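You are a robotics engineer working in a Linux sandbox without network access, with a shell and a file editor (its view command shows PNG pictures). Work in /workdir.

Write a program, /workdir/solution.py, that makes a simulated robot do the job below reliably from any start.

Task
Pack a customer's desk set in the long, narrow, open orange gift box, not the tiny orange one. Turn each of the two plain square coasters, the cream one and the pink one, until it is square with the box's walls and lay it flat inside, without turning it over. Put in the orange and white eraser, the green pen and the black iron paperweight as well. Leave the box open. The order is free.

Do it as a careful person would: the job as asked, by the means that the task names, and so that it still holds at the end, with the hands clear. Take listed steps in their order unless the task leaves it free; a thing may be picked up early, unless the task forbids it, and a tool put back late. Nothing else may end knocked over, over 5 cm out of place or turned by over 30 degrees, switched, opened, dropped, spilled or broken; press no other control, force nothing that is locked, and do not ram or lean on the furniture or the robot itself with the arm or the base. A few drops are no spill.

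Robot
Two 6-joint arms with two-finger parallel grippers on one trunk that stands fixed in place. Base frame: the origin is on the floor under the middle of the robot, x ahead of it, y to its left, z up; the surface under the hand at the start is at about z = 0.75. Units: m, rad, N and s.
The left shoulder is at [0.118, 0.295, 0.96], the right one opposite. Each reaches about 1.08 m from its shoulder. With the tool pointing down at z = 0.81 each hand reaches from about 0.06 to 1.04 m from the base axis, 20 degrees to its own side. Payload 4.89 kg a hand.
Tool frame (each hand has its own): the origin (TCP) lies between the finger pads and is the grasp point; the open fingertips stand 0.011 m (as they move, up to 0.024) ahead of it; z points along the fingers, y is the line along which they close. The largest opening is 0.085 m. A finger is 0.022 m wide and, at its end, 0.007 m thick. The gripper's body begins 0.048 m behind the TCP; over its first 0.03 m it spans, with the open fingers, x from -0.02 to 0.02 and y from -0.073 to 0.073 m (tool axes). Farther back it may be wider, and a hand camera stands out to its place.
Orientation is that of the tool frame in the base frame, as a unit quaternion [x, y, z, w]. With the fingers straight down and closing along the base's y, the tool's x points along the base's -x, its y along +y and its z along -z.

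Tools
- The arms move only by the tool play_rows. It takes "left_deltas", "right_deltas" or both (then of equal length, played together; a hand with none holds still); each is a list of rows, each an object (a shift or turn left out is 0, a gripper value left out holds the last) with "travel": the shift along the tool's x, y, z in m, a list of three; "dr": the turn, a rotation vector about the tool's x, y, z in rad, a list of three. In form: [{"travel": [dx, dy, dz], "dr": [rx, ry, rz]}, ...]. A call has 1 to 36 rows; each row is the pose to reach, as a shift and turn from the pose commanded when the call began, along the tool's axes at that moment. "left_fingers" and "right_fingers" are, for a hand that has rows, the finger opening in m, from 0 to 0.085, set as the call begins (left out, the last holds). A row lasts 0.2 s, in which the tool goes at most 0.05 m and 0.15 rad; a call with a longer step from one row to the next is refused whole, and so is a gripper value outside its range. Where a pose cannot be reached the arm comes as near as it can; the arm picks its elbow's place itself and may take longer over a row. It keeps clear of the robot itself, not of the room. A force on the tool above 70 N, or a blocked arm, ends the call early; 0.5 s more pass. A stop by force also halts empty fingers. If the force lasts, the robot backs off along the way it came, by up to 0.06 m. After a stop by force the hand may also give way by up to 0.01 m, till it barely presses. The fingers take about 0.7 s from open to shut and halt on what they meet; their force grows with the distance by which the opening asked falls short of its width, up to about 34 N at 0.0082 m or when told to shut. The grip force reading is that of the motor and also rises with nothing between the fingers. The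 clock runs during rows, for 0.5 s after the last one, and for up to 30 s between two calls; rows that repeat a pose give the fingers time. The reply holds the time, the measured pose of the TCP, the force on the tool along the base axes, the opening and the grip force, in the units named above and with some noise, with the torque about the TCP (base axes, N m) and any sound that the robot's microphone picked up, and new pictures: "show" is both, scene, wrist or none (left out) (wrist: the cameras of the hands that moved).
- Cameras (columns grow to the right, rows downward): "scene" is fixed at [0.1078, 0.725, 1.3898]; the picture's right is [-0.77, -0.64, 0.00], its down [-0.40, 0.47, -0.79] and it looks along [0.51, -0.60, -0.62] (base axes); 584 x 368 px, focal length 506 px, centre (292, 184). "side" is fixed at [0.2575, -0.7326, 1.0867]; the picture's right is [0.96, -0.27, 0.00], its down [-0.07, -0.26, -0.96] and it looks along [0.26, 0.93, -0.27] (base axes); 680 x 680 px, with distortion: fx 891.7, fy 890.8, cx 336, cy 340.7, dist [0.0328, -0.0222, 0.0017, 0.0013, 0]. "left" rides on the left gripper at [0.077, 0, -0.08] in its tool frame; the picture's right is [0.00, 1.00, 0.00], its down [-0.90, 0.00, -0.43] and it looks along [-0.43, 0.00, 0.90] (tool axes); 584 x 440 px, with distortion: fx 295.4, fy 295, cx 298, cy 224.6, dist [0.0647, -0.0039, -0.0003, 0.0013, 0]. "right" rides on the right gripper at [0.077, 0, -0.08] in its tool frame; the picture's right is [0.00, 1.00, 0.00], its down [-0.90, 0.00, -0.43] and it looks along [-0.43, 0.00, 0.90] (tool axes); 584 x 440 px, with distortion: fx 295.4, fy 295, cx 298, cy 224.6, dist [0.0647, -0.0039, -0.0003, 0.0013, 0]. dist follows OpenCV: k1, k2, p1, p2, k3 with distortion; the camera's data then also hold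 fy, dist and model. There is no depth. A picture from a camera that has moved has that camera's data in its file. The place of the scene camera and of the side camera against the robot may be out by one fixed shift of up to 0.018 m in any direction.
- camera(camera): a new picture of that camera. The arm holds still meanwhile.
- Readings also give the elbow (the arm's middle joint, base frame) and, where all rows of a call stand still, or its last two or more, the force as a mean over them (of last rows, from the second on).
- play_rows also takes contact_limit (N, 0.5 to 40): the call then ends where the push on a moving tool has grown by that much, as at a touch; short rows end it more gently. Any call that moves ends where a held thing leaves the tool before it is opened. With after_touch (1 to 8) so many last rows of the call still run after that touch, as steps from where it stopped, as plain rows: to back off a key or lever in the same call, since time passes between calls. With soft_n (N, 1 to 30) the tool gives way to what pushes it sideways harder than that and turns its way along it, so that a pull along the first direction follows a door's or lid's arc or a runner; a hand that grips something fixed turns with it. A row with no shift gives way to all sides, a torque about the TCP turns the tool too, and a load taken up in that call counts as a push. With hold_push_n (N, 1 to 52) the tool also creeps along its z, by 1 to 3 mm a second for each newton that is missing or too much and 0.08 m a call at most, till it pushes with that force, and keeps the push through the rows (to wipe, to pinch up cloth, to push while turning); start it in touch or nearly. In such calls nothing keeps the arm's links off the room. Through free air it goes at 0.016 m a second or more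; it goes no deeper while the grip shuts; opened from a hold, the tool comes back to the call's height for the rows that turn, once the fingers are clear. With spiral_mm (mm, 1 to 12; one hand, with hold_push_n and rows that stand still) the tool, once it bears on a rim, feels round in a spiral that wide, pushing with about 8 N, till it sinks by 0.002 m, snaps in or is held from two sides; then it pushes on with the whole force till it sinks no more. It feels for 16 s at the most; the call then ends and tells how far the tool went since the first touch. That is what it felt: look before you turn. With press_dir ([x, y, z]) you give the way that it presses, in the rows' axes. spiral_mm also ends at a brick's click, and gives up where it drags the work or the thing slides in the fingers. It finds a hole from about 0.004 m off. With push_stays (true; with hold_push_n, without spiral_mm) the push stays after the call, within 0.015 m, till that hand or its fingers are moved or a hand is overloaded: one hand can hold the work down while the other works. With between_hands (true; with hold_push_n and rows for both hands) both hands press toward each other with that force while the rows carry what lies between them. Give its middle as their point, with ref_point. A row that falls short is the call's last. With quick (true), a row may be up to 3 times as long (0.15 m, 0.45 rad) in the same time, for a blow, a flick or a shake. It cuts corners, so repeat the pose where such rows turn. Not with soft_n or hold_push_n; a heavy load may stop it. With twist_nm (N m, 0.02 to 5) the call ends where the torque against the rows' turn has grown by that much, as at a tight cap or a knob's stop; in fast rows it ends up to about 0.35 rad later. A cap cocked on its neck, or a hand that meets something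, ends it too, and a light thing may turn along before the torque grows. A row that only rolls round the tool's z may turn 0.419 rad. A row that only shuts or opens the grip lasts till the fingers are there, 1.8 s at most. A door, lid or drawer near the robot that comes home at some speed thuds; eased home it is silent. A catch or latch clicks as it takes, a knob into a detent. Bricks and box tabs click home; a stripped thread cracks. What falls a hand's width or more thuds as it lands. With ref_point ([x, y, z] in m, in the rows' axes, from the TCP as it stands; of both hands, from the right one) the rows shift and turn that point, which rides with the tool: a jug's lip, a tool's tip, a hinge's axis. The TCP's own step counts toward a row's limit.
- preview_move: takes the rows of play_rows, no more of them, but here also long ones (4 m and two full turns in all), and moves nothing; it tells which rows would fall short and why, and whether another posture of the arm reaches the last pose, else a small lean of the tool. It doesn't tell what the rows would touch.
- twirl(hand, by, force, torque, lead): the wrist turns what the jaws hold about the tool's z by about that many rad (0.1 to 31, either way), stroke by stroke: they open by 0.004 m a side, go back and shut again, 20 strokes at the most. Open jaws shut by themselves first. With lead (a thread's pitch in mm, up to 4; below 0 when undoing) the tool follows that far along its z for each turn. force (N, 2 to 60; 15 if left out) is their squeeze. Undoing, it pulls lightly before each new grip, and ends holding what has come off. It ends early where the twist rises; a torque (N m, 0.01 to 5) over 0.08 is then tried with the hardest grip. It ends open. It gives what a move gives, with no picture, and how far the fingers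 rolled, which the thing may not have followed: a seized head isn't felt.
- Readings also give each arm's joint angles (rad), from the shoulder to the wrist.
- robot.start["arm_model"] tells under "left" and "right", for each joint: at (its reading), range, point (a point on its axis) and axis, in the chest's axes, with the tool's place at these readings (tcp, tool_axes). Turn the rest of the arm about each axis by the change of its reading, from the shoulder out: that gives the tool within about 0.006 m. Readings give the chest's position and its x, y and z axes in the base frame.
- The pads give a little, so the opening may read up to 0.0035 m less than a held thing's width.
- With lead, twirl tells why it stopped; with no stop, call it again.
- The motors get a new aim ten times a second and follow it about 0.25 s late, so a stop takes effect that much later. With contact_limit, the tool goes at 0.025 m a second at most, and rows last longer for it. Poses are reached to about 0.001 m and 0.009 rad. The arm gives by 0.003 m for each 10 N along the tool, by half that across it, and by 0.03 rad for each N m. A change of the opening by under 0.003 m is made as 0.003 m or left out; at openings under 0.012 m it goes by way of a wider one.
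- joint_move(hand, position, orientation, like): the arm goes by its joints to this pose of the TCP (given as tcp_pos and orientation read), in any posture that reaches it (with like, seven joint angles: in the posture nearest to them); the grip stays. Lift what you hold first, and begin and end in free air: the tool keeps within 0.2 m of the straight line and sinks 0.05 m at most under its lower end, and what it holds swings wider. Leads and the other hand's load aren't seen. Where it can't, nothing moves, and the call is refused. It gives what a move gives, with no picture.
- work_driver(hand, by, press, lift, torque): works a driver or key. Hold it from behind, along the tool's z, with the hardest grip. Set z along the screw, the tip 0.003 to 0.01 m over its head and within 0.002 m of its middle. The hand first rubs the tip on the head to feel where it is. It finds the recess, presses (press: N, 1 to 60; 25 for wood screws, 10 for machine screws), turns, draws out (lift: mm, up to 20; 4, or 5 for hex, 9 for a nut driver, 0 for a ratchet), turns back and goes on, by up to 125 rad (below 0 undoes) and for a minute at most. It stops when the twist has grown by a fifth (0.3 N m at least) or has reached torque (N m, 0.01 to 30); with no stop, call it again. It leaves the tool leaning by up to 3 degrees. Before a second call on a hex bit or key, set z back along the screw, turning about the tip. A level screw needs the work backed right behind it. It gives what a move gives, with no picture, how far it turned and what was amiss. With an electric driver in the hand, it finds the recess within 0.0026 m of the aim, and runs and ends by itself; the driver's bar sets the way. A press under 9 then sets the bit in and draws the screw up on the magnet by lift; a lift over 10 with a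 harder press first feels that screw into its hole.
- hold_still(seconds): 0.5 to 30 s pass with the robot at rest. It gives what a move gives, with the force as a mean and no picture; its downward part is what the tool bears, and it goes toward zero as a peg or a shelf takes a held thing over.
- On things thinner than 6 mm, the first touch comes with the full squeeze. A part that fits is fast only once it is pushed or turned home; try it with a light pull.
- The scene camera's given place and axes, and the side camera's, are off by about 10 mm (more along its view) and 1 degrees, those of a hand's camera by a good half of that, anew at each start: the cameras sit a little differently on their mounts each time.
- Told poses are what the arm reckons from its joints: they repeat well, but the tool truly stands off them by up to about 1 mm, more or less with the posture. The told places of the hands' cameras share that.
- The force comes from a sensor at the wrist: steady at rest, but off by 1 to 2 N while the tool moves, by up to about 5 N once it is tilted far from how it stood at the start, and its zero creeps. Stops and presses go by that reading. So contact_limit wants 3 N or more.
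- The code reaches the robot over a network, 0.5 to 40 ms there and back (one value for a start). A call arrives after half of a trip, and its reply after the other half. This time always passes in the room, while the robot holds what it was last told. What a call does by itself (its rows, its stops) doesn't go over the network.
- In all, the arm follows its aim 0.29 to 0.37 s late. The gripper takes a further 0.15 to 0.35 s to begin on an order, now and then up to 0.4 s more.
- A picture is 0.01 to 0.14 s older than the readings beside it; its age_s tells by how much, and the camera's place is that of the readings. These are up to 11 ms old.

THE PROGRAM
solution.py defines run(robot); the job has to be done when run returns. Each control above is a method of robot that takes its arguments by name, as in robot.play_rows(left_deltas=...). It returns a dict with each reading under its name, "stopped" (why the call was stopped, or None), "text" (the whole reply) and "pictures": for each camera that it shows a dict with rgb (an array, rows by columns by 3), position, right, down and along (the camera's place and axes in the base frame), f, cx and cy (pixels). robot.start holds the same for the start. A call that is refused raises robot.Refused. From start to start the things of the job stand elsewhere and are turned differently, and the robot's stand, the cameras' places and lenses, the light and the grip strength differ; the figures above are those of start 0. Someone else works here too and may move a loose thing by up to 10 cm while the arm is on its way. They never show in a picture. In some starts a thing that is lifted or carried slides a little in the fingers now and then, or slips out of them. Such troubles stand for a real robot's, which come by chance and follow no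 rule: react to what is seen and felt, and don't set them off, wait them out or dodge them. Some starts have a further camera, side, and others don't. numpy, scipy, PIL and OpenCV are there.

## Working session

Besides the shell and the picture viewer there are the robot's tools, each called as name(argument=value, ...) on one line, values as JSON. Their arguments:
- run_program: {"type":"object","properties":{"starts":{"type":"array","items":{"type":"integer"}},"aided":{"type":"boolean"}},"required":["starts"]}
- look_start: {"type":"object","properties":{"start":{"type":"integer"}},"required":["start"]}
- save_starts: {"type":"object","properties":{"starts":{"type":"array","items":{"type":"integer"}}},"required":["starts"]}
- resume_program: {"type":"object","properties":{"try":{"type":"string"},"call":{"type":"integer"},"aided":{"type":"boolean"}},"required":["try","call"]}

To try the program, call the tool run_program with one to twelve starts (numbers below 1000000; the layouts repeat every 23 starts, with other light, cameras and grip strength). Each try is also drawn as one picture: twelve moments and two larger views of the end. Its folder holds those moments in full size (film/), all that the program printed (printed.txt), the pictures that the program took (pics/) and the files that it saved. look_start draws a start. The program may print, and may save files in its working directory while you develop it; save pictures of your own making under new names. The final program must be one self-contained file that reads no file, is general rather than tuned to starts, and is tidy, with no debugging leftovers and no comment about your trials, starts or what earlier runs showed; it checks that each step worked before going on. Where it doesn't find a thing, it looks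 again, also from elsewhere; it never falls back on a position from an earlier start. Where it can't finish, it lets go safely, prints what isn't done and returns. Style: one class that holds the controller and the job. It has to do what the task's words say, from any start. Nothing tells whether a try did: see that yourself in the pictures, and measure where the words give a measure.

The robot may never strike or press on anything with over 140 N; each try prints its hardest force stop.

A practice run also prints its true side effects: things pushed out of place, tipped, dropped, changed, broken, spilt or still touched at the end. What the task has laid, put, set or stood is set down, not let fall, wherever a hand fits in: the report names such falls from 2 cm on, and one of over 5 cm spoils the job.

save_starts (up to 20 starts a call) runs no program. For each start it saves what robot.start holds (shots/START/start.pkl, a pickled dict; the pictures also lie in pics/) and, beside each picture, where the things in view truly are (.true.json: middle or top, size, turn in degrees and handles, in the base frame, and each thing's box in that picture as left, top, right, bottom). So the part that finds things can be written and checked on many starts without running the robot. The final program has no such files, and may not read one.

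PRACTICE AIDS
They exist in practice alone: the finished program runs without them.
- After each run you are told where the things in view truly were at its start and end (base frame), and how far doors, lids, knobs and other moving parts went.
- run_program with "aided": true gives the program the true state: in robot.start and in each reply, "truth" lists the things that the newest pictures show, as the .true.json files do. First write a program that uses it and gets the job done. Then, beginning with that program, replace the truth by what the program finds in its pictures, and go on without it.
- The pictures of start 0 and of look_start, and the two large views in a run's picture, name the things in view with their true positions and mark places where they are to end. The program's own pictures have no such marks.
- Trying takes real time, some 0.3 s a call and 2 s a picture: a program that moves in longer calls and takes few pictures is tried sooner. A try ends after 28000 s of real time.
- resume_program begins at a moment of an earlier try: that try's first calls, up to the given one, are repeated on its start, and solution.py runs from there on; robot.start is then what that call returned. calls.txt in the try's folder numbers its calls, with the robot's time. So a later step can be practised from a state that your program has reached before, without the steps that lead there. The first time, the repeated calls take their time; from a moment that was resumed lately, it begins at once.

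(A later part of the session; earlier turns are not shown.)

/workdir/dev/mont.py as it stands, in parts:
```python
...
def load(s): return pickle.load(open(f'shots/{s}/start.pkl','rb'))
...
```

View /workdir/dev/m0.jpg

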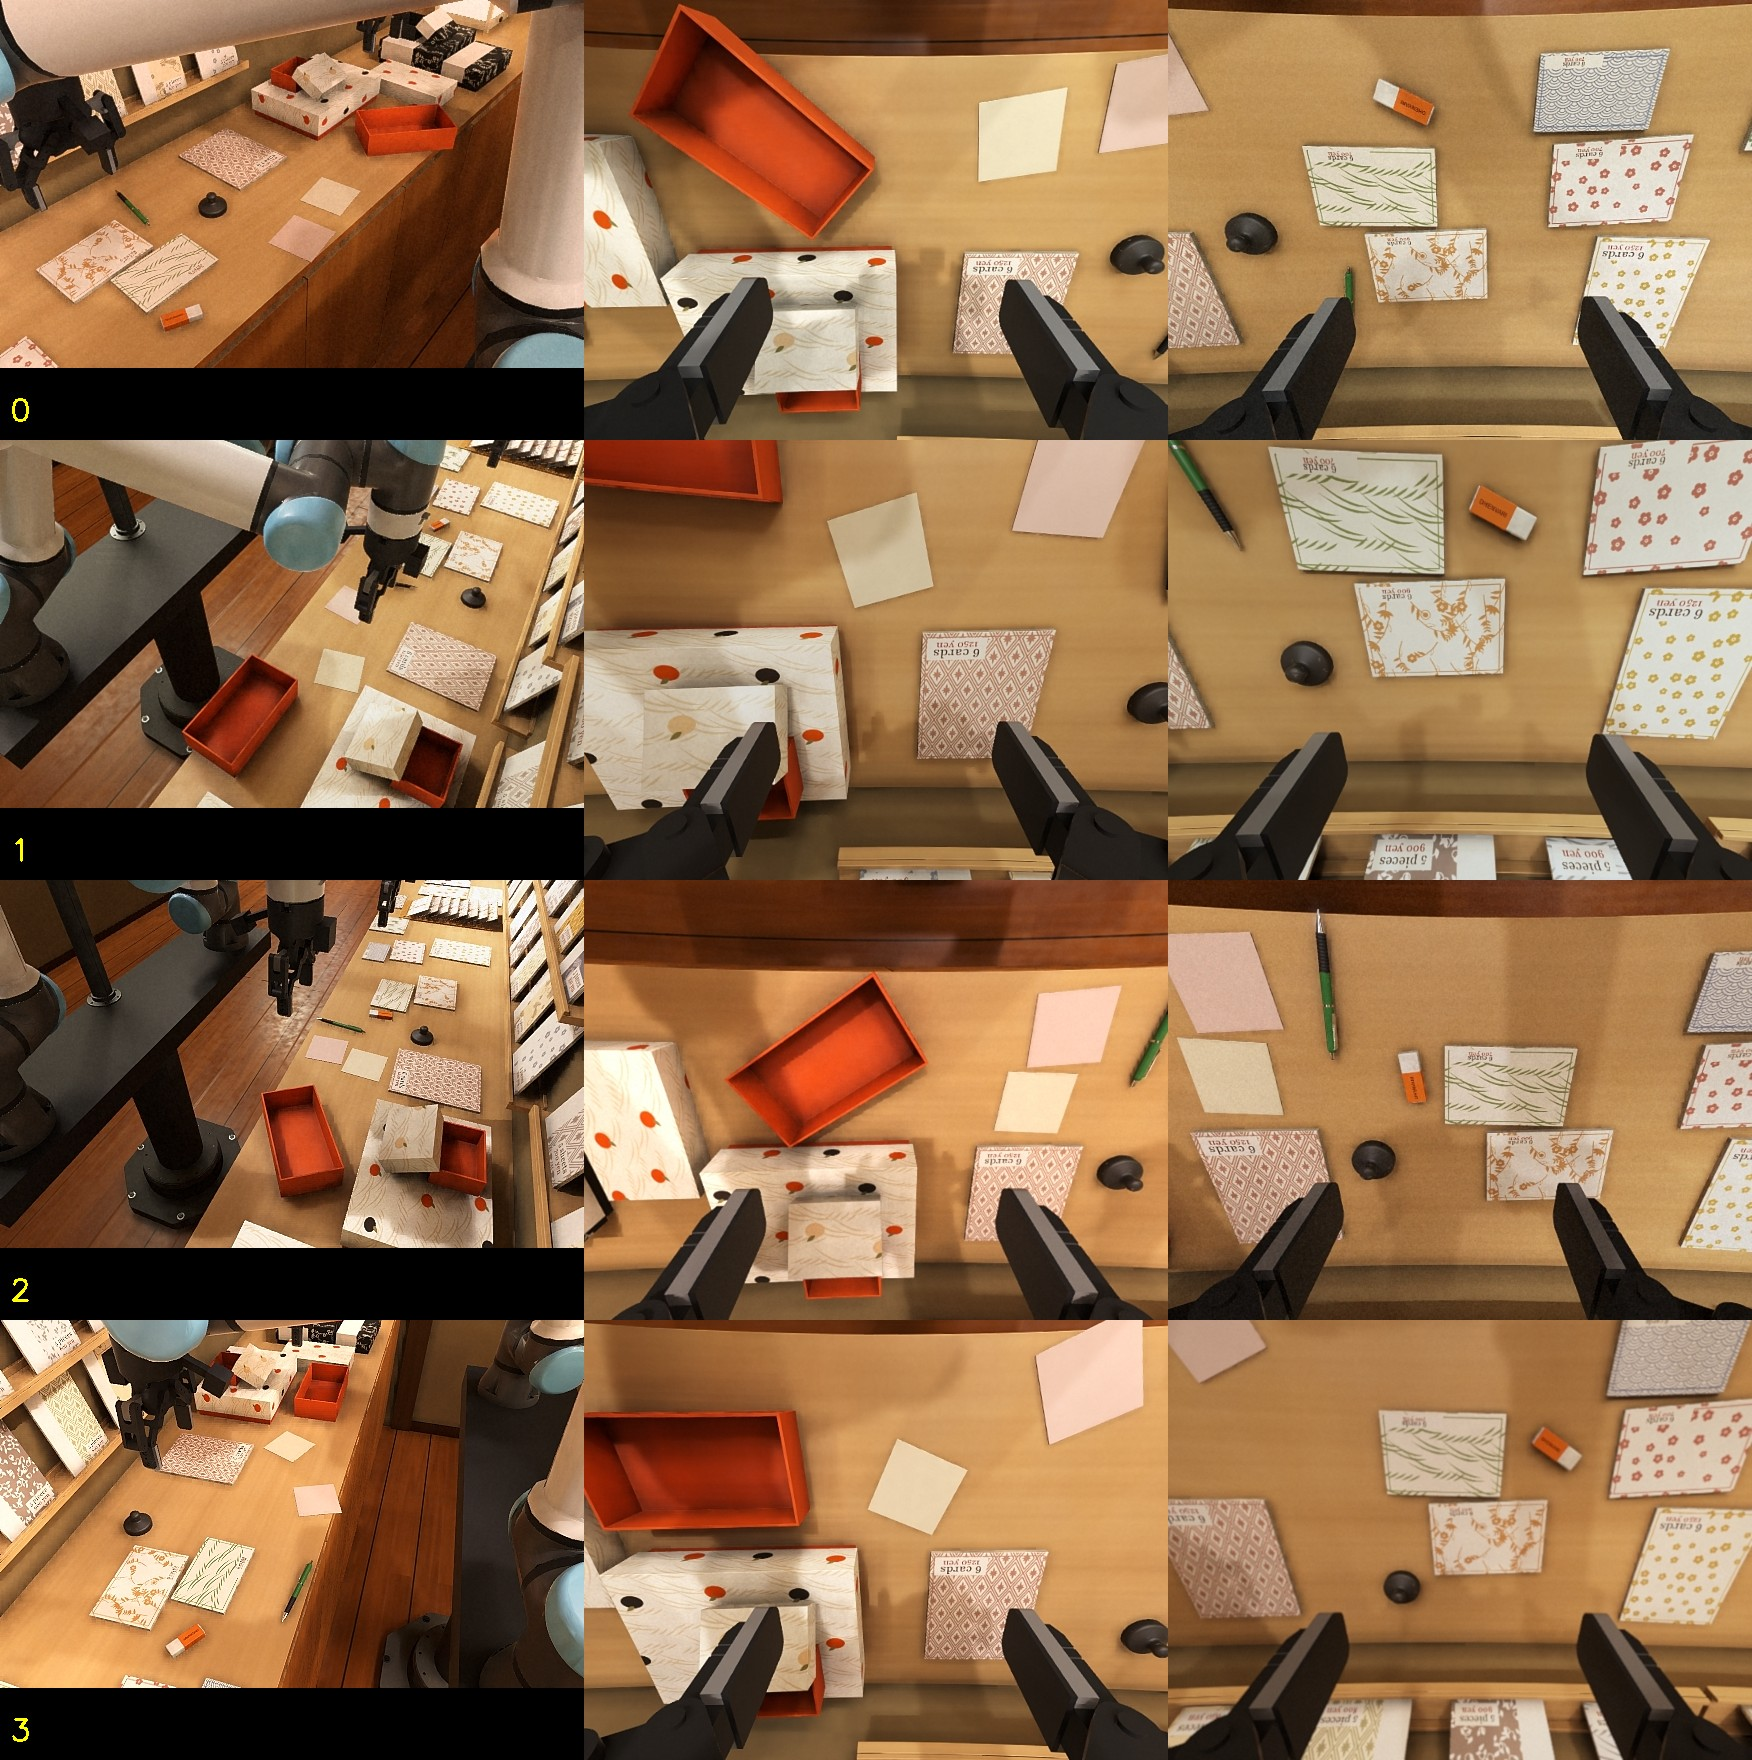

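View /workdir/dev/m12.jpg

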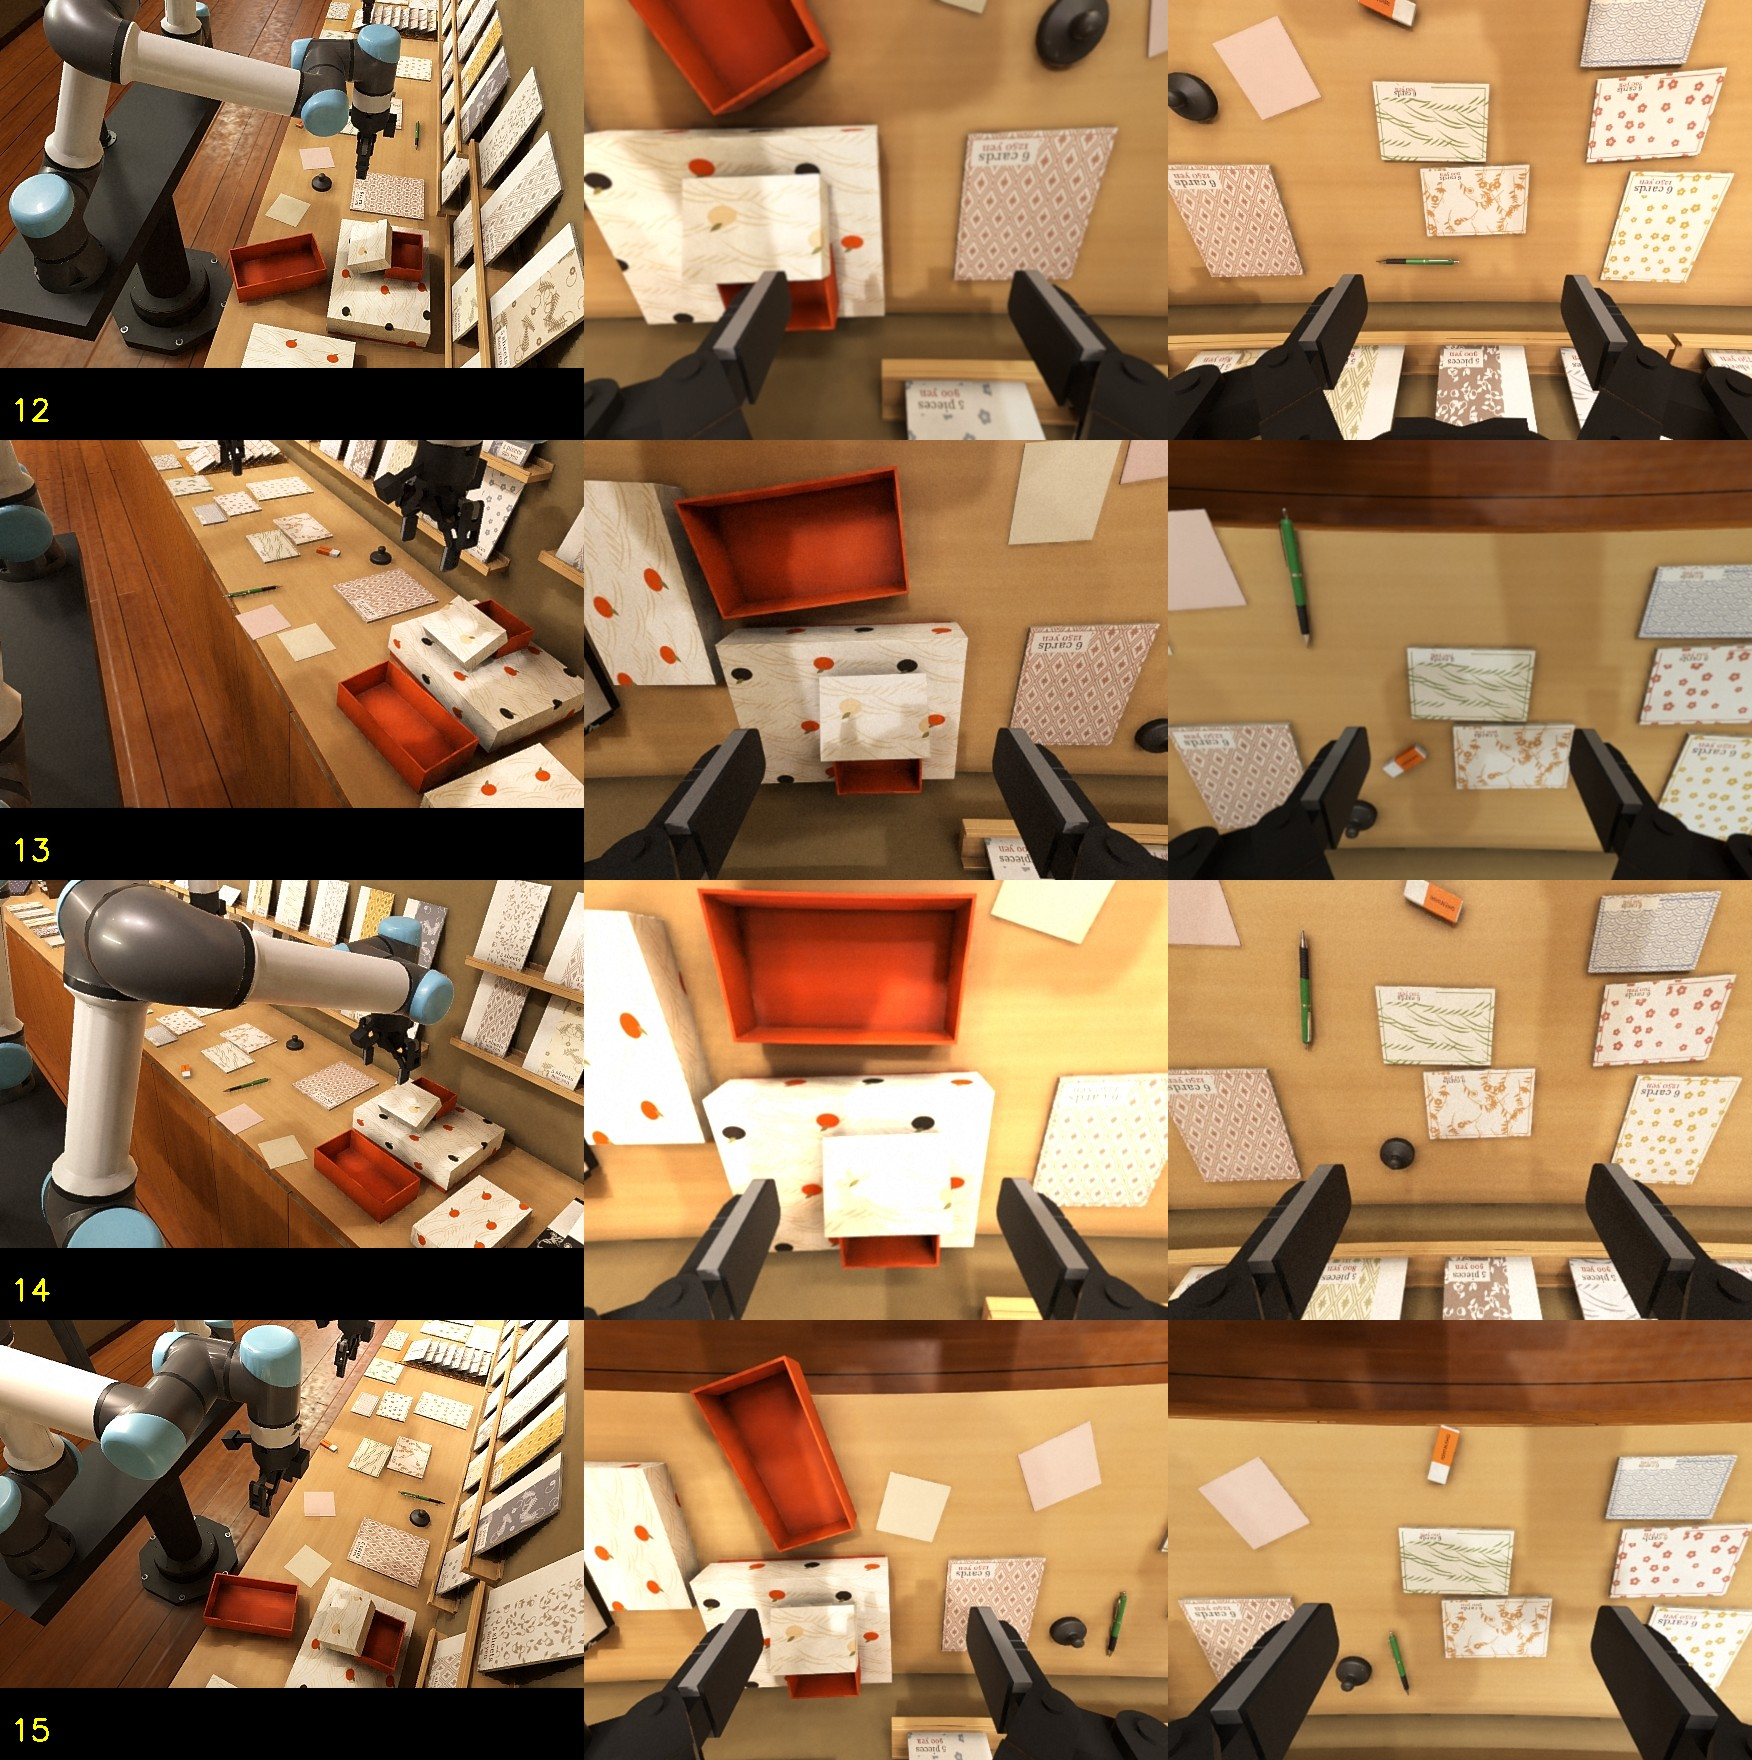

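```bash
cd /workdir; cat > dev/base.py <<'E'
import numpy as np, cv2, pickle, time
from scipy.spatial.transform import Rotation as Rot, Slerp
np.set_printoptions(precision=4, suppress=True, linewidth=160)
def tool_frame(az, pitch, roll=0.0):
    """z points along azimuth az, pitch below level; roll 0: x is the underside (camera toward -az when vertical)"""
    z=np.array([np.cos(az)*np.cos(pitch),np.sin(az)*np.cos(pitch),-np.sin(pitch)])
    y=np.array([-np.sin(az),np.cos(az),0.0]); x=np.cross(y,z)
    return np.column_stack([x,y,z])@Rot.from_rotvec([0,0,roll]).as_matrix()
class B:
    def __init__(s,robot):
        s.r=robot; s.last=robot.start; s.cmd={h:s.pose(h) for h in('left','right')}; s.log=[]
    def pose(s,h): return np.array(s.last[h+'_tcp_pos']),Rot.from_quat(s.last[h+'_orientation']).as_matrix()
    def rel(s,h,p,R):
        p0,R0=s.cmd[h]
        return {'travel':(R0.T@(p-p0)).tolist(),'dr':Rot.from_matrix(R0.T@R).as_rotvec().tolist()}
    def path(s,h,way,step=0.04,turn=0.13):
        p0,R0=s.cmd[h]; out=[]
        for p,R in way:
            p=np.array(p,float); R=R0 if R is None else R
            rv=Rot.from_matrix(R0.T@R).as_rotvec()
            n=max(1,int(np.ceil(max(np.linalg.norm(p-p0)/step,np.linalg.norm(rv)/turn))))
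            out+=[(p0+(p-p0)*k/n,R0@Rot.from_rotvec(rv*k/n).as_matrix()) for k in range(1,n+1)]
            p0,R0=p,R
        return out
    def go(s,h,way,step=0.04,turn=0.13,fingers=None,hold=0,**kw):
        P=s.path(h,way,step,turn); P+=[P[-1]]*hold
        while P:
            n=len(P[:36])
            while n>1 and Rot.from_matrix(s.cmd[h][1].T@P[n-1][1]).magnitude()>2.8: n-=1
            a={h+'_deltas':[s.rel(h,*q) for q in P[:n]]}
            if fingers is not None: a[h+'_fingers']=fingers; fingers=None
            s.last=s.r.play_rows(**a,**kw); s.cmd[h]=P[n-1]; P=P[n:]
            if s.last['stopped'] or 'hold_push_n' in kw:
                s.cmd[h]=s.pose(h)
                if s.last['stopped']: break
        return s.last
    def grip(s,h,w): return s.go(h,[s.cmd[h]],fingers=w)
    def jm(s,h,p,R,like=None):
        kw={} if like is None else {'like':list(map(float,like))}
        s.last=s.r.joint_move(hand=h,position=list(map(float,p)),orientation=Rot.from_matrix(R).as_quat().tolist(),**kw); s.cmd[h]=(np.array(p,float),R)
    def pic(s,c):
        r=s.r.camera(camera=c); s.truth=r.get('truth'); return r['pictures'][c]
    def show(s,h,tag=''):
        L=s.last; print(tag,'t',L['t'],'p',L[h+'_tcp_pos'],'cmd',s.cmd[h][0],'F',L[h+'_ft_force'],'T',L[h+'_torque'],'w',L[h+'_width'],'g',L[h+'_grip_force'],'stop',L['stopped'])
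def things(t):
    if isinstance(t,dict): t=t.get('things',t)
    return {x['name']:x for x in t if 'centre' in x}
E
cat > dev/e1.py <<'E'
def run(robot):
    b=B(robot); print(type(robot.start['truth']), str(robot.start['truth'])[:300])
    T=things(robot.start['truth']); c=T['cream pulp coaster']['centre']
    h='right'; D=tool_frame(0,np.pi/2)
    for R,p in [(tool_frame(0.5,0.5,np.pi/2),[0.43,0.0,0.76]),(tool_frame(0.0,0.0,np.pi/2),[0.40,0.0,0.75])]:
        r=robot.preview_move(right_deltas=[b.rel(h,np.array(p),R)]); print({k:v for k,v in r.items()})
    # look at the robot's own trunk
    b.go(h,[([0.42,0.0,1.1],tool_frame(0,np.radians(135)))]); b.show(h); P=[b.pic(h)]
    b.go(h,[([0.42,-0.15,1.05],tool_frame(0,np.radians(135)))]); b.show(h); P.append(b.pic(h))
    pickle.dump(P,open('trunk.pkl','wb'))
    b.go(h,[([c[0],c[1],0.80],D)],fingers=0.04); b.show(h); print(b.last['text'])
    r=b.go(h,[([c[0],c[1],0.76],D)],step=0.004,contact_limit=4); b.show(h,'touch'); print(r['text'])
    r=robot.hold_still(seconds=0.5); b.last=r; b.show(h,'still')
    b.pic('side'); b.pic(h)
    p=b.cmd[h][0]
    r=b.go(h,[(p+[-0.03,0,0],tool_frame(-0.3,np.pi/2))],step=0.005,hold_push_n=5); b.show(h,'drag'); print(r['text'])
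    b.pic('side'); print(things(b.truth)['cream pulp coaster'])
    b.go(h,[(b.cmd[h][0]+[0,0,0.05],None)]); b.show(h)
    b.pic(h); print(things(b.truth)['cream pulp coaster'])
E
cat dev/base.py dev/e1.py > solution.py
```

```text
(no output)
```

run_program(starts=[0], aided=true)

```text
start 0: the program ran to its end; ended at 13 s after 15 calls; force stops 0; side effects: none; picture: runs/003_start0/film.png
truly, at the start (base frame, m): cream pulp coaster middle [0.544, 0.066, 0.751], turned -172.0 degrees; small persimmon gift box top [0.541, -0.211, 0.753], turned -131.0 degrees; pink pulp coaster middle [0.511, 0.196, 0.751], turned 8.0 degrees; pen middle [0.818, 0.347, 0.755], turned -9.0 degrees; eraser middle [0.538, 0.456, 0.756], turned -115.0 degrees; iron paperweight middle [0.696, 0.246, 0.77], turned -44.0 degrees; orange trinket box lid middle [0.758, -0.173, 0.857], turned -88.0 degrees; small persimmon gift box middle [0.541, -0.211, 0.778], turned -131.0 degrees; grass greeting card pack middle [0.635, 0.41, 0.753], turned -91.0 degrees; wave greeting card pack middle [0.532, 0.66, 0.753], turned -90.0 degrees; vine greeting card pack middle [0.75, 0.47, 0.753], turned -88.0 degrees; blossom greeting card pack middle [0.632, 0.7, 0.753], turned -87.0 degrees; scroll letter envelope pack middle [0.927, 0.478, 0.967], turned -90.0 degrees; large persimmon gift box lid middle [0.79, -0.205, 0.794], turned -89.0 degrees; orange trinket box middle [0.832, -0.17, 0.841], turned -88.0 degrees; grass letter envelope pack middle [0.929, 0.638, 0.967], turned -90.0 degrees
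truly, at the end (base frame, m): cream pulp coaster middle [0.517, 0.067, 0.751], turned 177.0 degrees; small persimmon gift box top [0.541, -0.211, 0.753], turned -131.0 degrees; pink pulp coaster middle [0.511, 0.196, 0.751], turned 8.0 degrees; pen middle [0.818, 0.347, 0.755], turned -9.0 degrees; eraser middle [0.538, 0.456, 0.756], turned -115.0 degrees; iron paperweight middle [0.696, 0.246, 0.77], turned -44.0 degrees; small persimmon gift box middle [0.541, -0.211, 0.778], turned -131.0 degrees; lozenge greeting card pack middle [0.79, 0.1, 0.753], turned -89.0 degrees; grass greeting card pack middle [0.635, 0.41, 0.753], turned -91.0 degrees; wave greeting card pack middle [0.532, 0.66, 0.753], turned -90.0 degrees; vine greeting card pack middle [0.75, 0.47, 0.753], turned -88.0 degrees; blossom greeting card pack middle [0.632, 0.7, 0.753], turned -87.0 degrees; scroll letter envelope pack middle [0.927, 0.478, 0.967], turned -90.0 degrees; orange trinket box lid middle [0.758, -0.173, 0.857], turned -88.0 degrees; grass letter envelope pack middle [0.929, 0.638, 0.967], turned -90.0 degrees; grass letter envelope pack middle [0.927, 0.467, 1.163], turned -90.0 degrees
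ool changed by as much as was asked; the commanded pose now lies on the row's line, as far along as the tool got
t: 8.6
left_tcp_pos: [0.5999, 0.5213, 1.028]
left_orientation: [0.0, 1.0, 0.0, 0.0]
left_ft_force: [-0.3, -0.4, 0.0]
left_torque: [0.05, -0.05, 0.0]
left_width: 0.0852
left_grip_force: 0.0
left_joint angles: [-0.433, 0.134, 0.0, 1.724, 1.859, 1.571, -0.433]
left_elbow: [0.1139, 0.4371, 1.3809]
right_tcp_pos: [0.5448, 0.0661, 0.7745]
right_orientation: [-0.001, 1.0, 0.0, 0.0]
right_ft_force: [0.6, 0.0, 0.7]
right_torque: [0.02, 0.07, 0.01]
right_width: 0.0405
right_grip_force: 0.0
right_joint angles: [0.59, 0.724, 0.0, 1.578, 2.3, 1.571, 0.588]
right_elbow: [0.2901, -0.2571, 1.278]
right joints allow a turn about the tool's z of: [2.443, -3.665]
chest position: [0.0001, -0.0001, 0.9601]
chest axes: [[1.0, 0.0, 0.0], [0.0, 1.0, 0.0], [0.0, 0.0, 1.0]]
stopped in row 9 (right hand): the force on the tool changed by as much as was asked; the commanded pose now lies on the row's line, as far along as the tool got
still t 9.6 p [0.5448, 0.0661, 0.7745] cmd [0.5448 0.0661 0.7745] F [0.4, -0.4, 0.2] T [0.08, 0.06, 0.0] w 0.0405 g 0.0 stop None
drag t 11.8 p [0.5152, 0.0665, 0.7745] cmd [0.5152 0.0665 0.7745] F [1.2, -0.4, 3.5] T [0.05, 0.0, -0.01] w 0.0408 g 0.5 stop None
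t: 11.8
left_tcp_pos: [0.5998, 0.5212, 1.028]
left_orientation: [0.0, 1.0, 0.0, 0.0]
left_ft_force: [-0.2, -0.3, 0.4]
left_torque: [0.02, -0.03, 0.02]
left_width: 0.0852
left_grip_force: 0.2
left_joint angles: [-0.433, 0.134, 0.0, 1.724, 1.859, 1.571, -0.433]
left_elbow: [0.1148, 0.4371, 1.3808]
right_tcp_pos: [0.5152, 0.0665, 0.7745]
right_orientation: [0.149, 0.989, 0.0, 0.001]
right_ft_force: [1.2, -0.4, 3.5]
right_torque: [0.05, 0.0, -0.01]
right_width: 0.0408
right_grip_force: 0.5
right_joint angles: [0.618, 0.689, 0.0, 1.649, 2.339, 1.573, 0.916]
right_elbow: [0.2761, -0.2581, 1.2879]
right joints allow a turn about the tool's z of: [2.094, -3.84]
chest position: [-0.0, -0.0001, 0.9601]
chest axes: [[1.0, 0.0, 0.0001], [0.0, 1.0, 0.0001], [-0.0001, -0.0001, 1.0]]
{'name': 'cream pulp coaster', 'centre': [0.517, 0.067, 0.751], 'size': [0.09, 0.09, 0.002], 'yaw': 177.0, 'tilt': 0, 'foot_top_z': [0.75, 0.752]}
 t 12.9 p [0.5147, 0.0662, 0.8224] cmd [0.5152 0.0665 0.8245] F [-0.3, 0.4, -0.3] T [-0.05, -0.05, -0.02] w 0.0405 g 0.0 stop None
{'name': 'cream pulp coaster', 'centre': [0.517, 0.067, 0.751], 'size': [0.09, 0.09, 0.002], 'yaw': 177.0, 'tilt': 0, 'foot_top_z': [0.75, 0.752]}
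```

```bash
cd /workdir; ls -R runs/003_start0 | head -50; head -c 3500 runs/003_start0/printed.txt; cat runs/003_start0/calls.txt | cut -c1-200
```

```text
runs/003_start0:
calls.txt
film
film.png
pics
printed.txt
solution.py
trunk.pkl

runs/003_start0/film:
00_0s.png
01_0s.png
02_6s.png
03_6s.png
04_6s.png
05_6s.png
06_12s.png
07_12s.png
08_12s.png
09_12s.png
10_13s.png
11_13s.png

runs/003_start0/pics:
000_left.json
000_left.png
000_right.json
000_right.png
000_scene.json
000_scene.png
000_side.json
000_side.png
004_right.json
004_right.png
006_right.json
006_right.png
011_side.json
011_side.png
012_right.json
012_right.png
015_side.json
015_side.png
017_right.json
017_right.png
<class 'list'> [{'name': 'cream pulp coaster', 'centre': [0.544, 0.066, 0.751], 'size': [0.09, 0.09, 0.002], 'yaw': -172.0, 'tilt': 0, 'foot_top_z': [0.75, 0.752]}, {'name': 'small persimmon gift box', 'top': [0.541, -0.211, 0.753], 'size': [0.194, 0.102], 'yaw': -131.0}, {'name': 'pink pulp coaster', 'centre': [0
{'stopped': None, 'text': "right hand would fall short: row 1 (row 1: the arm would meet the robot's body; short by 0.014 m and 0.07 rad; no clear posture reaches the last pose from here; it does with the tool turned by [-0.122, 0.227, 0.0] rad about the base axes)", 'right hand would fall short': "row 1 (row 1: the arm would meet the robot's body; short by 0.014 m and 0.07 rad; no clear posture reaches the last pose from here; it does with the tool turned by [-0.122, 0.227, 0.0] rad about the base axes)", 'truth': [{'name': 'cream pulp coaster', 'centre': [0.544, 0.066, 0.751], 'size': [0.09, 0.09, 0.002], 'yaw': -172.0, 'tilt': 0, 'foot_top_z': [0.75, 0.752]}, {'name': 'small persimmon gift box', 'top': [0.541, -0.211, 0.753], 'size': [0.194, 0.102], 'yaw': -131.0}, {'name': 'pink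 pulp coaster', 'centre': [0.511, 0.196, 0.751], 'size': [0.09, 0.09, 0.002], 'yaw': 8.0, 'tilt': 0, 'foot_top_z': [0.75, 0.752]}, {'name': 'pen', 'centre': [0.818, 0.347, 0.755], 'size': [0.142, 0.012, 0.01], 'yaw': -9.0, 'tilt': 0, 'foot_top_z': [0.75, 0.76]}, {'name': 'eraser', 'centre': [0.538, 0.456, 0.756], 'size': [0.062, 0.022, 0.012], 'yaw': -115.0, 'tilt': 0, 'foot_top_z': [0.75, 0.762]}, {'name': 'iron paperweight', 'centre': [0.696, 0.246, 0.77], 'size': [0.056, 0.056, 0.04], 'yaw': -44.0, 'tilt': 0, 'foot_top_z': [0.75, 0.79]}, {'name': 'orange trinket box lid', 'centre': [0.758, -0.173, 0.857], 'size': [0.11, 0.085, 0.034], 'yaw': -88.0, 'tilt': 29, 'foot_top_z': [0.821, 0.892]}, {'name': 'small persimmon gift box', 'centre': [0.541, -0.211, 0.778], 'size': [0.202, 0.11, 0.056], 'yaw': -131.0, 'tilt': 0, 'foot_top_z': [0.75, 0.806]}, {'name': 'grass greeting card pack', 'centre': [0.635, 0.41, 0.753], 'size': [0.15, 0.1, 0.007], 'yaw': -91.0, 'tilt': 0, 'foot_top_z': [0.75, 0.757]}, {'name': 'wave greeting card pack', 'centre': [0.532, 0.66, 0.753], 'size': [0.125, 0.075, 0.007], 'yaw': -90.0, 'tilt': 0, 'foot_top_z': [0.75, 0.757]}, {'name': 'vine greeting card pack', 'centre': [0.75, 0.47, 0.753], 'size': [0.16, 0.112, 0.007], 'yaw': -88.0, 'tilt': 0, 'foot_top_z': [0.75, 0.757]}, {'name': 'blossom greeting card pack', 'centre': [0.632, 0.7, 0.753], 'size': [0.15, 0.105, 0.007], 'yaw': -87.0, 'tilt': 0, 'foot_top_z': [0.75, 0.757]}, {'name': 'scroll letter envelope pack', 'centre': [0.927, 0.478, 0.967], 'size': [0.112, 0.162, 0.005], 'yaw': -90.0, 'tilt': 76, 'foot_top_z': [0.888, 1.046]}, {'name': 'large persimmon gift box lid', 'centre': [0.79, -0.205, 0.794], 'size': [0.27, 0.205, 0.054], 'yaw': -89.0, 'tilt': 0, 'foot_top_z': [0.767, 0.821]}, {'name':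 'orange trinket box', 'centre': [0.832, -0.17, 0.841], 'size': [0.102, 0.077, 0.04], 'yaw': -88.0, 'tilt': 0, 'foot_top_z': [0.821, 0.861]}, {'name': 'grass letter envelope pack', 'centre': [0.929, 0.638, 0.967], 'size': [0.112, 0.162, 0.005], 'yaw': -90.0, 'tilt': 77, 'foot_top_z': [0.888, 1.047]}], 'pictures': {}}
{'stopped': None, 'text': "right hand would fall short: row 1 (row 1: the arm would meet the robot's body; short by 0.102 m and 0.646 rad; no clear posture reaches the last pose from here; it does with the tool turned by [0.0, -0.367, 0.367] rad about the base axes)", '1 0.1 s preview_move
2 0.1 s preview_move
3 2.2 s play_rows
4 2.2 s camera
5 3.7 s play_rows
6 3.7 s camera
7 6.2 s play_rows
8 8.6 s play_rows
9 9.6 s hold_still
10 9.7 s camera
11 9.7 s camera
12 11.8 s play_rows
13 11.8 s camera
14 12.9 s play_rows
15 12.9 s camera
```

View /workdir/runs/003_start0/film.png

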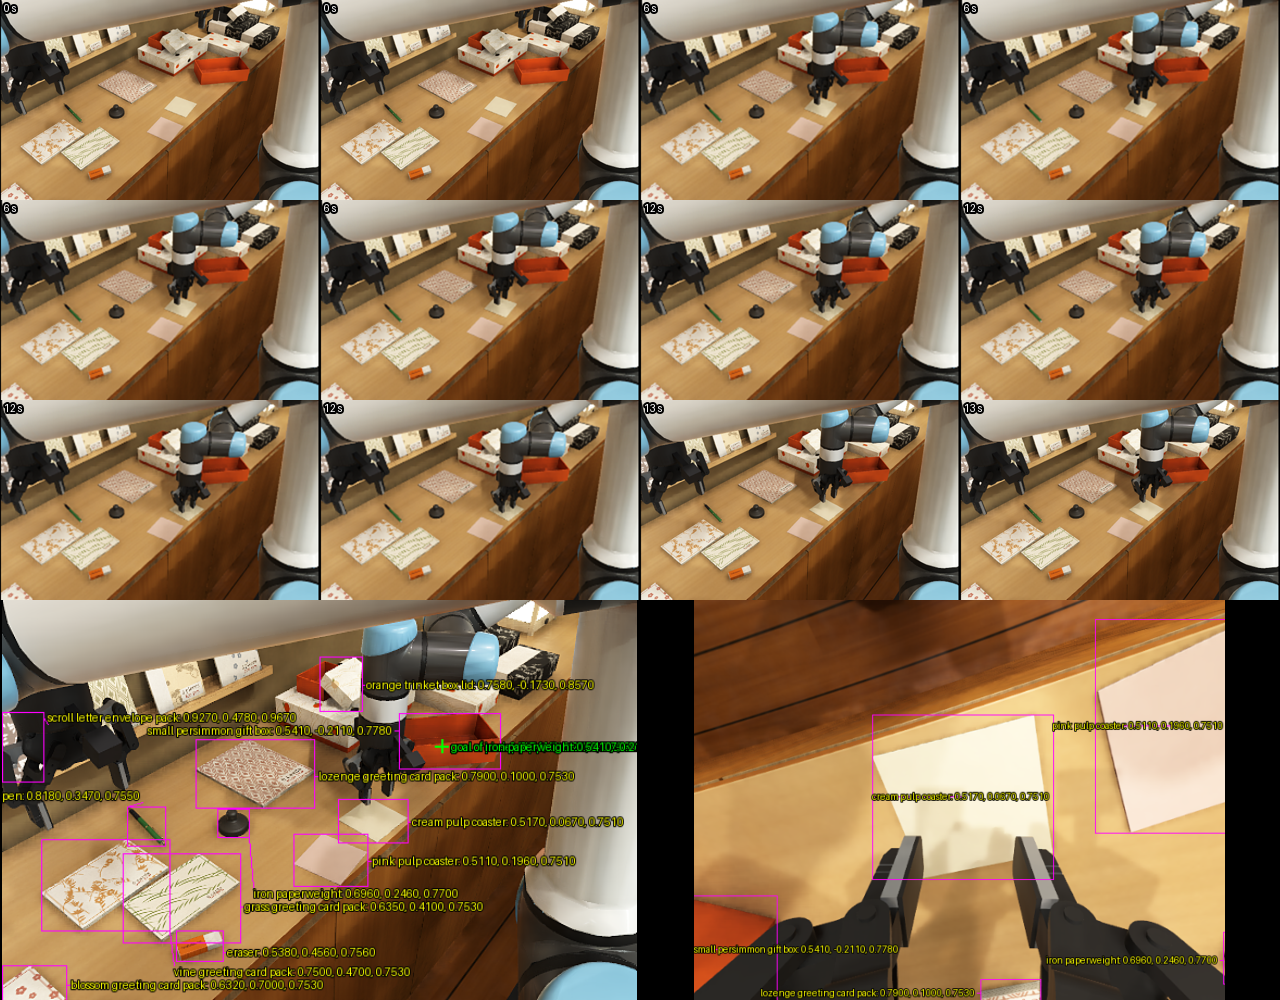

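```bash
cd /workdir; python3 -c "
import cv2,numpy as np
a=cv2.imread('runs/003_start0/pics/004_right.png');b=cv2.imread('runs/003_start0/pics/006_right.png');c=cv2.imread('runs/003_start0/pics/011_side.png')
cv2.imwrite('dev/v.jpg',np.hstack([a,b,c[120:560,150:600]]))"; cat runs/003_start0/pics/004_right.json; echo; cat runs/003_start0/pics/006_right.json
```

```text
{"position": [0.4216, 0.0007, 1.2107], "right": [-0.0024, 1.0, 0.0016], "down": [0.9434, 0.0028, -0.3316], "along": [-0.3316, 0.0007, -0.9434], "f": 295.4, "cx": 298.0, "cy": 224.6, "fy": 295.0, "dist": [0.0647, -0.0039, -0.0003, 0.0013, 0], "model": "radial", "age_s": 0.025}
{"position": [0.4217, -0.1507, 1.1604], "right": [0.0009, 1.0, 0.0042], "down": [0.9421, 0.0005, -0.3353], "along": [-0.3353, 0.0043, -0.9421], "f": 295.4, "cx": 298.0, "cy": 224.6, "fy": 295.0, "dist": [0.0647, -0.0039, -0.0003, 0.0013, 0], "model": "radial", "age_s": 0.042}
```

View /workdir/dev/v.jpg

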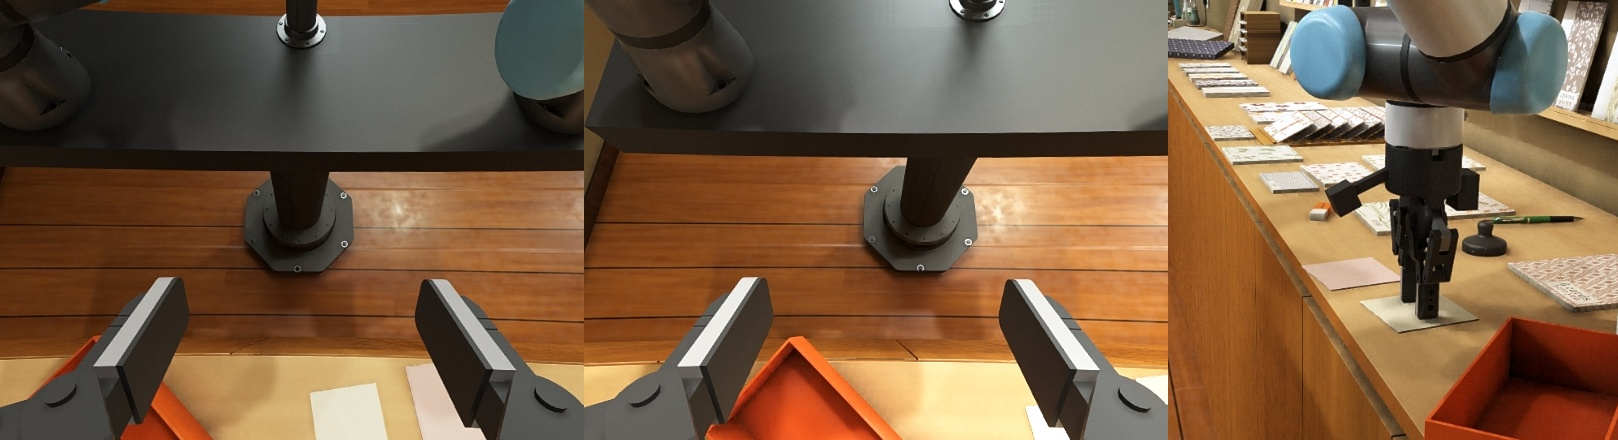

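```bash
cd /workdir; cat > dev/stand.py <<'E'
import json,glob,pickle,sys,numpy as np
ref=None
allT={}
for s in range(40):
    T={}
    for f in glob.glob(f'shots/{s}/pics/*.true.json'):
        for t in json.load(open(f))['things']:
            if 'centre' in t: T[t['name']]=t
    allT.setdefault(s%23,{}).update(T)
names=set().union(*[set(t) for t in allT.values()]); print(sorted(names))
fixed=['vine greeting card pack','grass greeting card pack','large persimmon gift box lid','blossom greeting card pack','wave greeting card pack']
R0=allT[0]
for s,T in allT.items():
    n=[k for k in fixed if k in T and k in R0]
    A=np.array([T[k]['centre'][:2] for k in n]);Bm=np.array([R0[k]['centre'][:2] for k in n])
    a=A-A.mean(0);b=Bm-Bm.mean(0); th=np.arctan2((b[:,0]*a[:,1]-b[:,1]*a[:,0]).sum(),(a*b).sum())
    R=np.array([[np.cos(th),-np.sin(th)],[np.sin(th),np.cos(th)]]); t=A.mean(0)-R@Bm.mean(0)
    e=R@np.array([0.455,0])+t
    def loc(k):
        if k not in T: return 'None'
        q=R.T@(np.array(T[k]['centre'][:2])-t); return '(%.0f,%.0f,%d)'%((q[0]-0.455)*1000,q[1]*1000,(T[k]['yaw']-np.degrees(th)+90)%180-90)
    print(s,'yaw %.1f edge %.3f dy %.3f res %.4f'%(np.degrees(th),e[0],e[1],np.abs((Bm@R.T+t)-A).max()),*[k[:3]+loc(k) for k in ['small persimmon gift box','cream pulp coaster','pink pulp coaster','pen','eraser','iron paperweight']])
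for k,t in allT[0].items(): print(k,t['centre'],t['size'],t['foot_top_z'])
E
python3 dev/stand.py
```

```text
['blossom greeting card pack', 'blossom letter envelope pack', 'cream pulp coaster', 'eraser', 'fern letter envelope pack', 'grass greeting card pack', 'grass letter envelope pack', 'iron paperweight', 'large persimmon gift box', 'large persimmon gift box lid', 'lozenge greeting card pack', 'lozenge letter envelope pack', 'lozenge postcard pack', 'orange trinket box', 'orange trinket box lid', 'pen', 'pink pulp coaster', 'scroll letter envelope pack', 'scroll postcard pack', 'small persimmon gift box', 'vine greeting card pack', 'wave greeting card pack']
0 yaw 0.0 edge 0.455 dy 0.000 res 0.0000 sma(86,-211,49) cre(89,66,8) pin(56,196,8) pen(363,347,-9) era(83,456,65) iro(241,246,-44)
1 yaw -0.0 edge 0.405 dy -0.050 res 0.0000 sma(52,-217,87) cre(158,-23,15) pin(96,154,84) pen(145,261,17) era(177,542,64) iro(337,317,17)
2 yaw -0.0 edge 0.455 dy -0.050 res 0.0000 sma(108,-180,-57) cre(173,92,-2) pin(73,113,-86) pen(76,217,-6) era(167,298,7) iro(285,238,-26)
3 yaw -0.0 edge 0.405 dy -0.100 res 0.0000 sma(132,-234,-88) cre(159,-1,-23) pin(49,166,-66) pen(26,404,84) era(171,550,57) iro(377,340,18)
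4 yaw -0.0 edge 0.455 dy -0.100 res 0.0000 sma(86,-194,72) cre(161,29,-35) pin(158,169,88) pen(229,291,8) era(79,295,9) iro(415,330,-57)
5 yaw 0.0 edge 0.455 dy -0.050 res 0.0000 sma(84,-202,3) cre(143,-15,-41) pin(138,117,-78) pen(75,270,1) era(129,204,-62) iro(339,309,57)
6 yaw -0.0 edge 0.455 dy -0.050 res 0.0000 sma(55,-232,-84) cre(155,-2,-51) pin(170,217,88) pen(176,311,4) era(76,264,14) iro(376,310,-31)
7 yaw 0.0 edge 0.455 dy -0.050 res 0.0000 sma(106,-243,60) cre(95,20,-11) pin(95,131,-86) pen(221,251,-37) era(114,284,-54) iro(383,307,-14)
8 yaw -0.0 edge 0.405 dy -0.050 res 0.0000 sma(73,-244,-71) cre(87,-40,78) pin(119,157,-26) pen(198,232,86) era(274,311,-75) iro(409,313,44)
9 yaw 0.0 edge 0.455 dy -0.100 res 0.0000 sma(94,-230,61) cre(74,-27,15) pin(136,128,-60) pen(318,222,10) era(27,459,62) iro(360,327,62)
10 yaw 0.0 edge 0.455 dy 0.000 res 0.0000 sma(107,-241,-47) cre(99,-44,-79) pin(152,124,-56) pen(228,237,34) era(55,379,-21) iro(350,290,54)
11 yaw -0.0 edge 0.505 dy -0.050 res 0.0000 sma(107,-183,-67) cre(84,26,83) pin(62,148,19) pen(84,264,-22) era(53,433,-26) iro(385,312,68)
12 yaw -0.0 edge 0.405 dy -0.100 res 0.0000 smaNone cre(83,-9,75) pin(121,208,20) pen(402,373,-90) era(51,366,69) iro(153,103,50)
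13 yaw -0.0 edge 0.455 dy -0.050 res 0.0000 sma(144,-243,-82) cre(98,22,1) pin(42,118,-84) pen(60,226,-5) era(301,319,-52) iro(411,239,16)
14 yaw -0.0 edge 0.455 dy -0.150 res 0.0000 sma(132,-208,89) cre(55,-22,-17) pin(46,142,-89) pen(141,249,-12) era(41,413,68) iro(382,338,-16)
15 yaw -0.0 edge 0.505 dy -0.100 res 0.0000 sma(87,-201,17) cre(157,-36,76) pin(104,163,-63) pen(372,316,7) era(38,396,-17) iro(384,241,26)
16 yaw 0.0 edge 0.405 dy 0.000 res 0.0000 sma(75,-191,62) cre(160,-9,-7) pin(93,120,6) pen(316,277,51) era(37,464,68) iro(412,239,-90)
17 yaw 0.0 edge 0.455 dy 0.000 res 0.0000 sma(146,-218,-83) cre(129,-27,65) pin(56,146,39) pen(162,240,-18) era(92,462,-64) iro(410,367,5)
18 yaw 0.0 edge 0.455 dy 0.000 res 0.0000 sma(102,-211,-67) cre(88,-20,-51) pin(135,140,-40) pen(30,212,-75) era(66,396,-2) iro(162,253,-54)
19 yaw -0.0 edge 0.505 dy -0.100 res 0.0000 sma(123,-224,75) cre(91,-29,74) pin(83,136,24) pen(217,258,27) era(20,347,74) iro(316,343,7)
20 yaw -0.0 edge 0.405 dy -0.100 res 0.0000 sma(112,-180,54) cre(76,20,-74) pin(151,159,-53) pen(30,284,79) era(58,523,-37) iro(333,300,-41)
21 yaw -0.0 edge 0.505 dy -0.050 res 0.0000 sma(89,-160,39) cre(92,9,-29) pin(65,133,6) pen(172,222,2) era(113,274,-90) iro(340,283,44)
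22 yaw -0.0 edge 0.505 dy -0.050 res 0.0000 sma(103,-166,-76) cre(146,1,89) pin(65,136,-71) pen(95,466,84) era(193,170,-81) iro(109,248,-28)
cream pulp coaster [0.544, 0.066, 0.751] [0.09, 0.09, 0.002] [0.75, 0.752]
pink pulp coaster [0.511, 0.196, 0.751] [0.09, 0.09, 0.002] [0.75, 0.752]
pen [0.818, 0.347, 0.755] [0.142, 0.012, 0.01] [0.75, 0.76]
eraser [0.538, 0.456, 0.756] [0.062, 0.022, 0.012] [0.75, 0.762]
iron paperweight [0.696, 0.246, 0.77] [0.056, 0.056, 0.04] [0.75, 0.79]
orange trinket box lid [0.758, -0.173, 0.857] [0.11, 0.085, 0.034] [0.821, 0.892]
small persimmon gift box [0.541, -0.211, 0.778] [0.202, 0.11, 0.056] [0.75, 0.806]
grass greeting card pack [0.635, 0.41, 0.753] [0.15, 0.1, 0.007] [0.75, 0.757]
wave greeting card pack [0.532, 0.66, 0.753] [0.125, 0.075, 0.007] [0.75, 0.757]
vine greeting card pack [0.75, 0.47, 0.753] [0.16, 0.112, 0.007] [0.75, 0.757]
blossom greeting card pack [0.632, 0.7, 0.753] [0.15, 0.105, 0.007] [0.75, 0.757]
scroll letter envelope pack [0.927, 0.305, 1.162] [0.112, 0.165, 0.005] [1.082, 1.243]
large persimmon gift box lid [0.79, -0.205, 0.794] [0.27, 0.205, 0.054] [0.767, 0.821]
orange trinket box [0.832, -0.17, 0.841] [0.102, 0.077, 0.04] [0.821, 0.861]
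grass letter envelope pack [0.927, 0.467, 1.163] [0.112, 0.165, 0.005] [1.082, 1.243]
lozenge letter envelope pack [0.927, 0.317, 0.967] [0.112, 0.162, 0.005] [0.888, 1.046]
```

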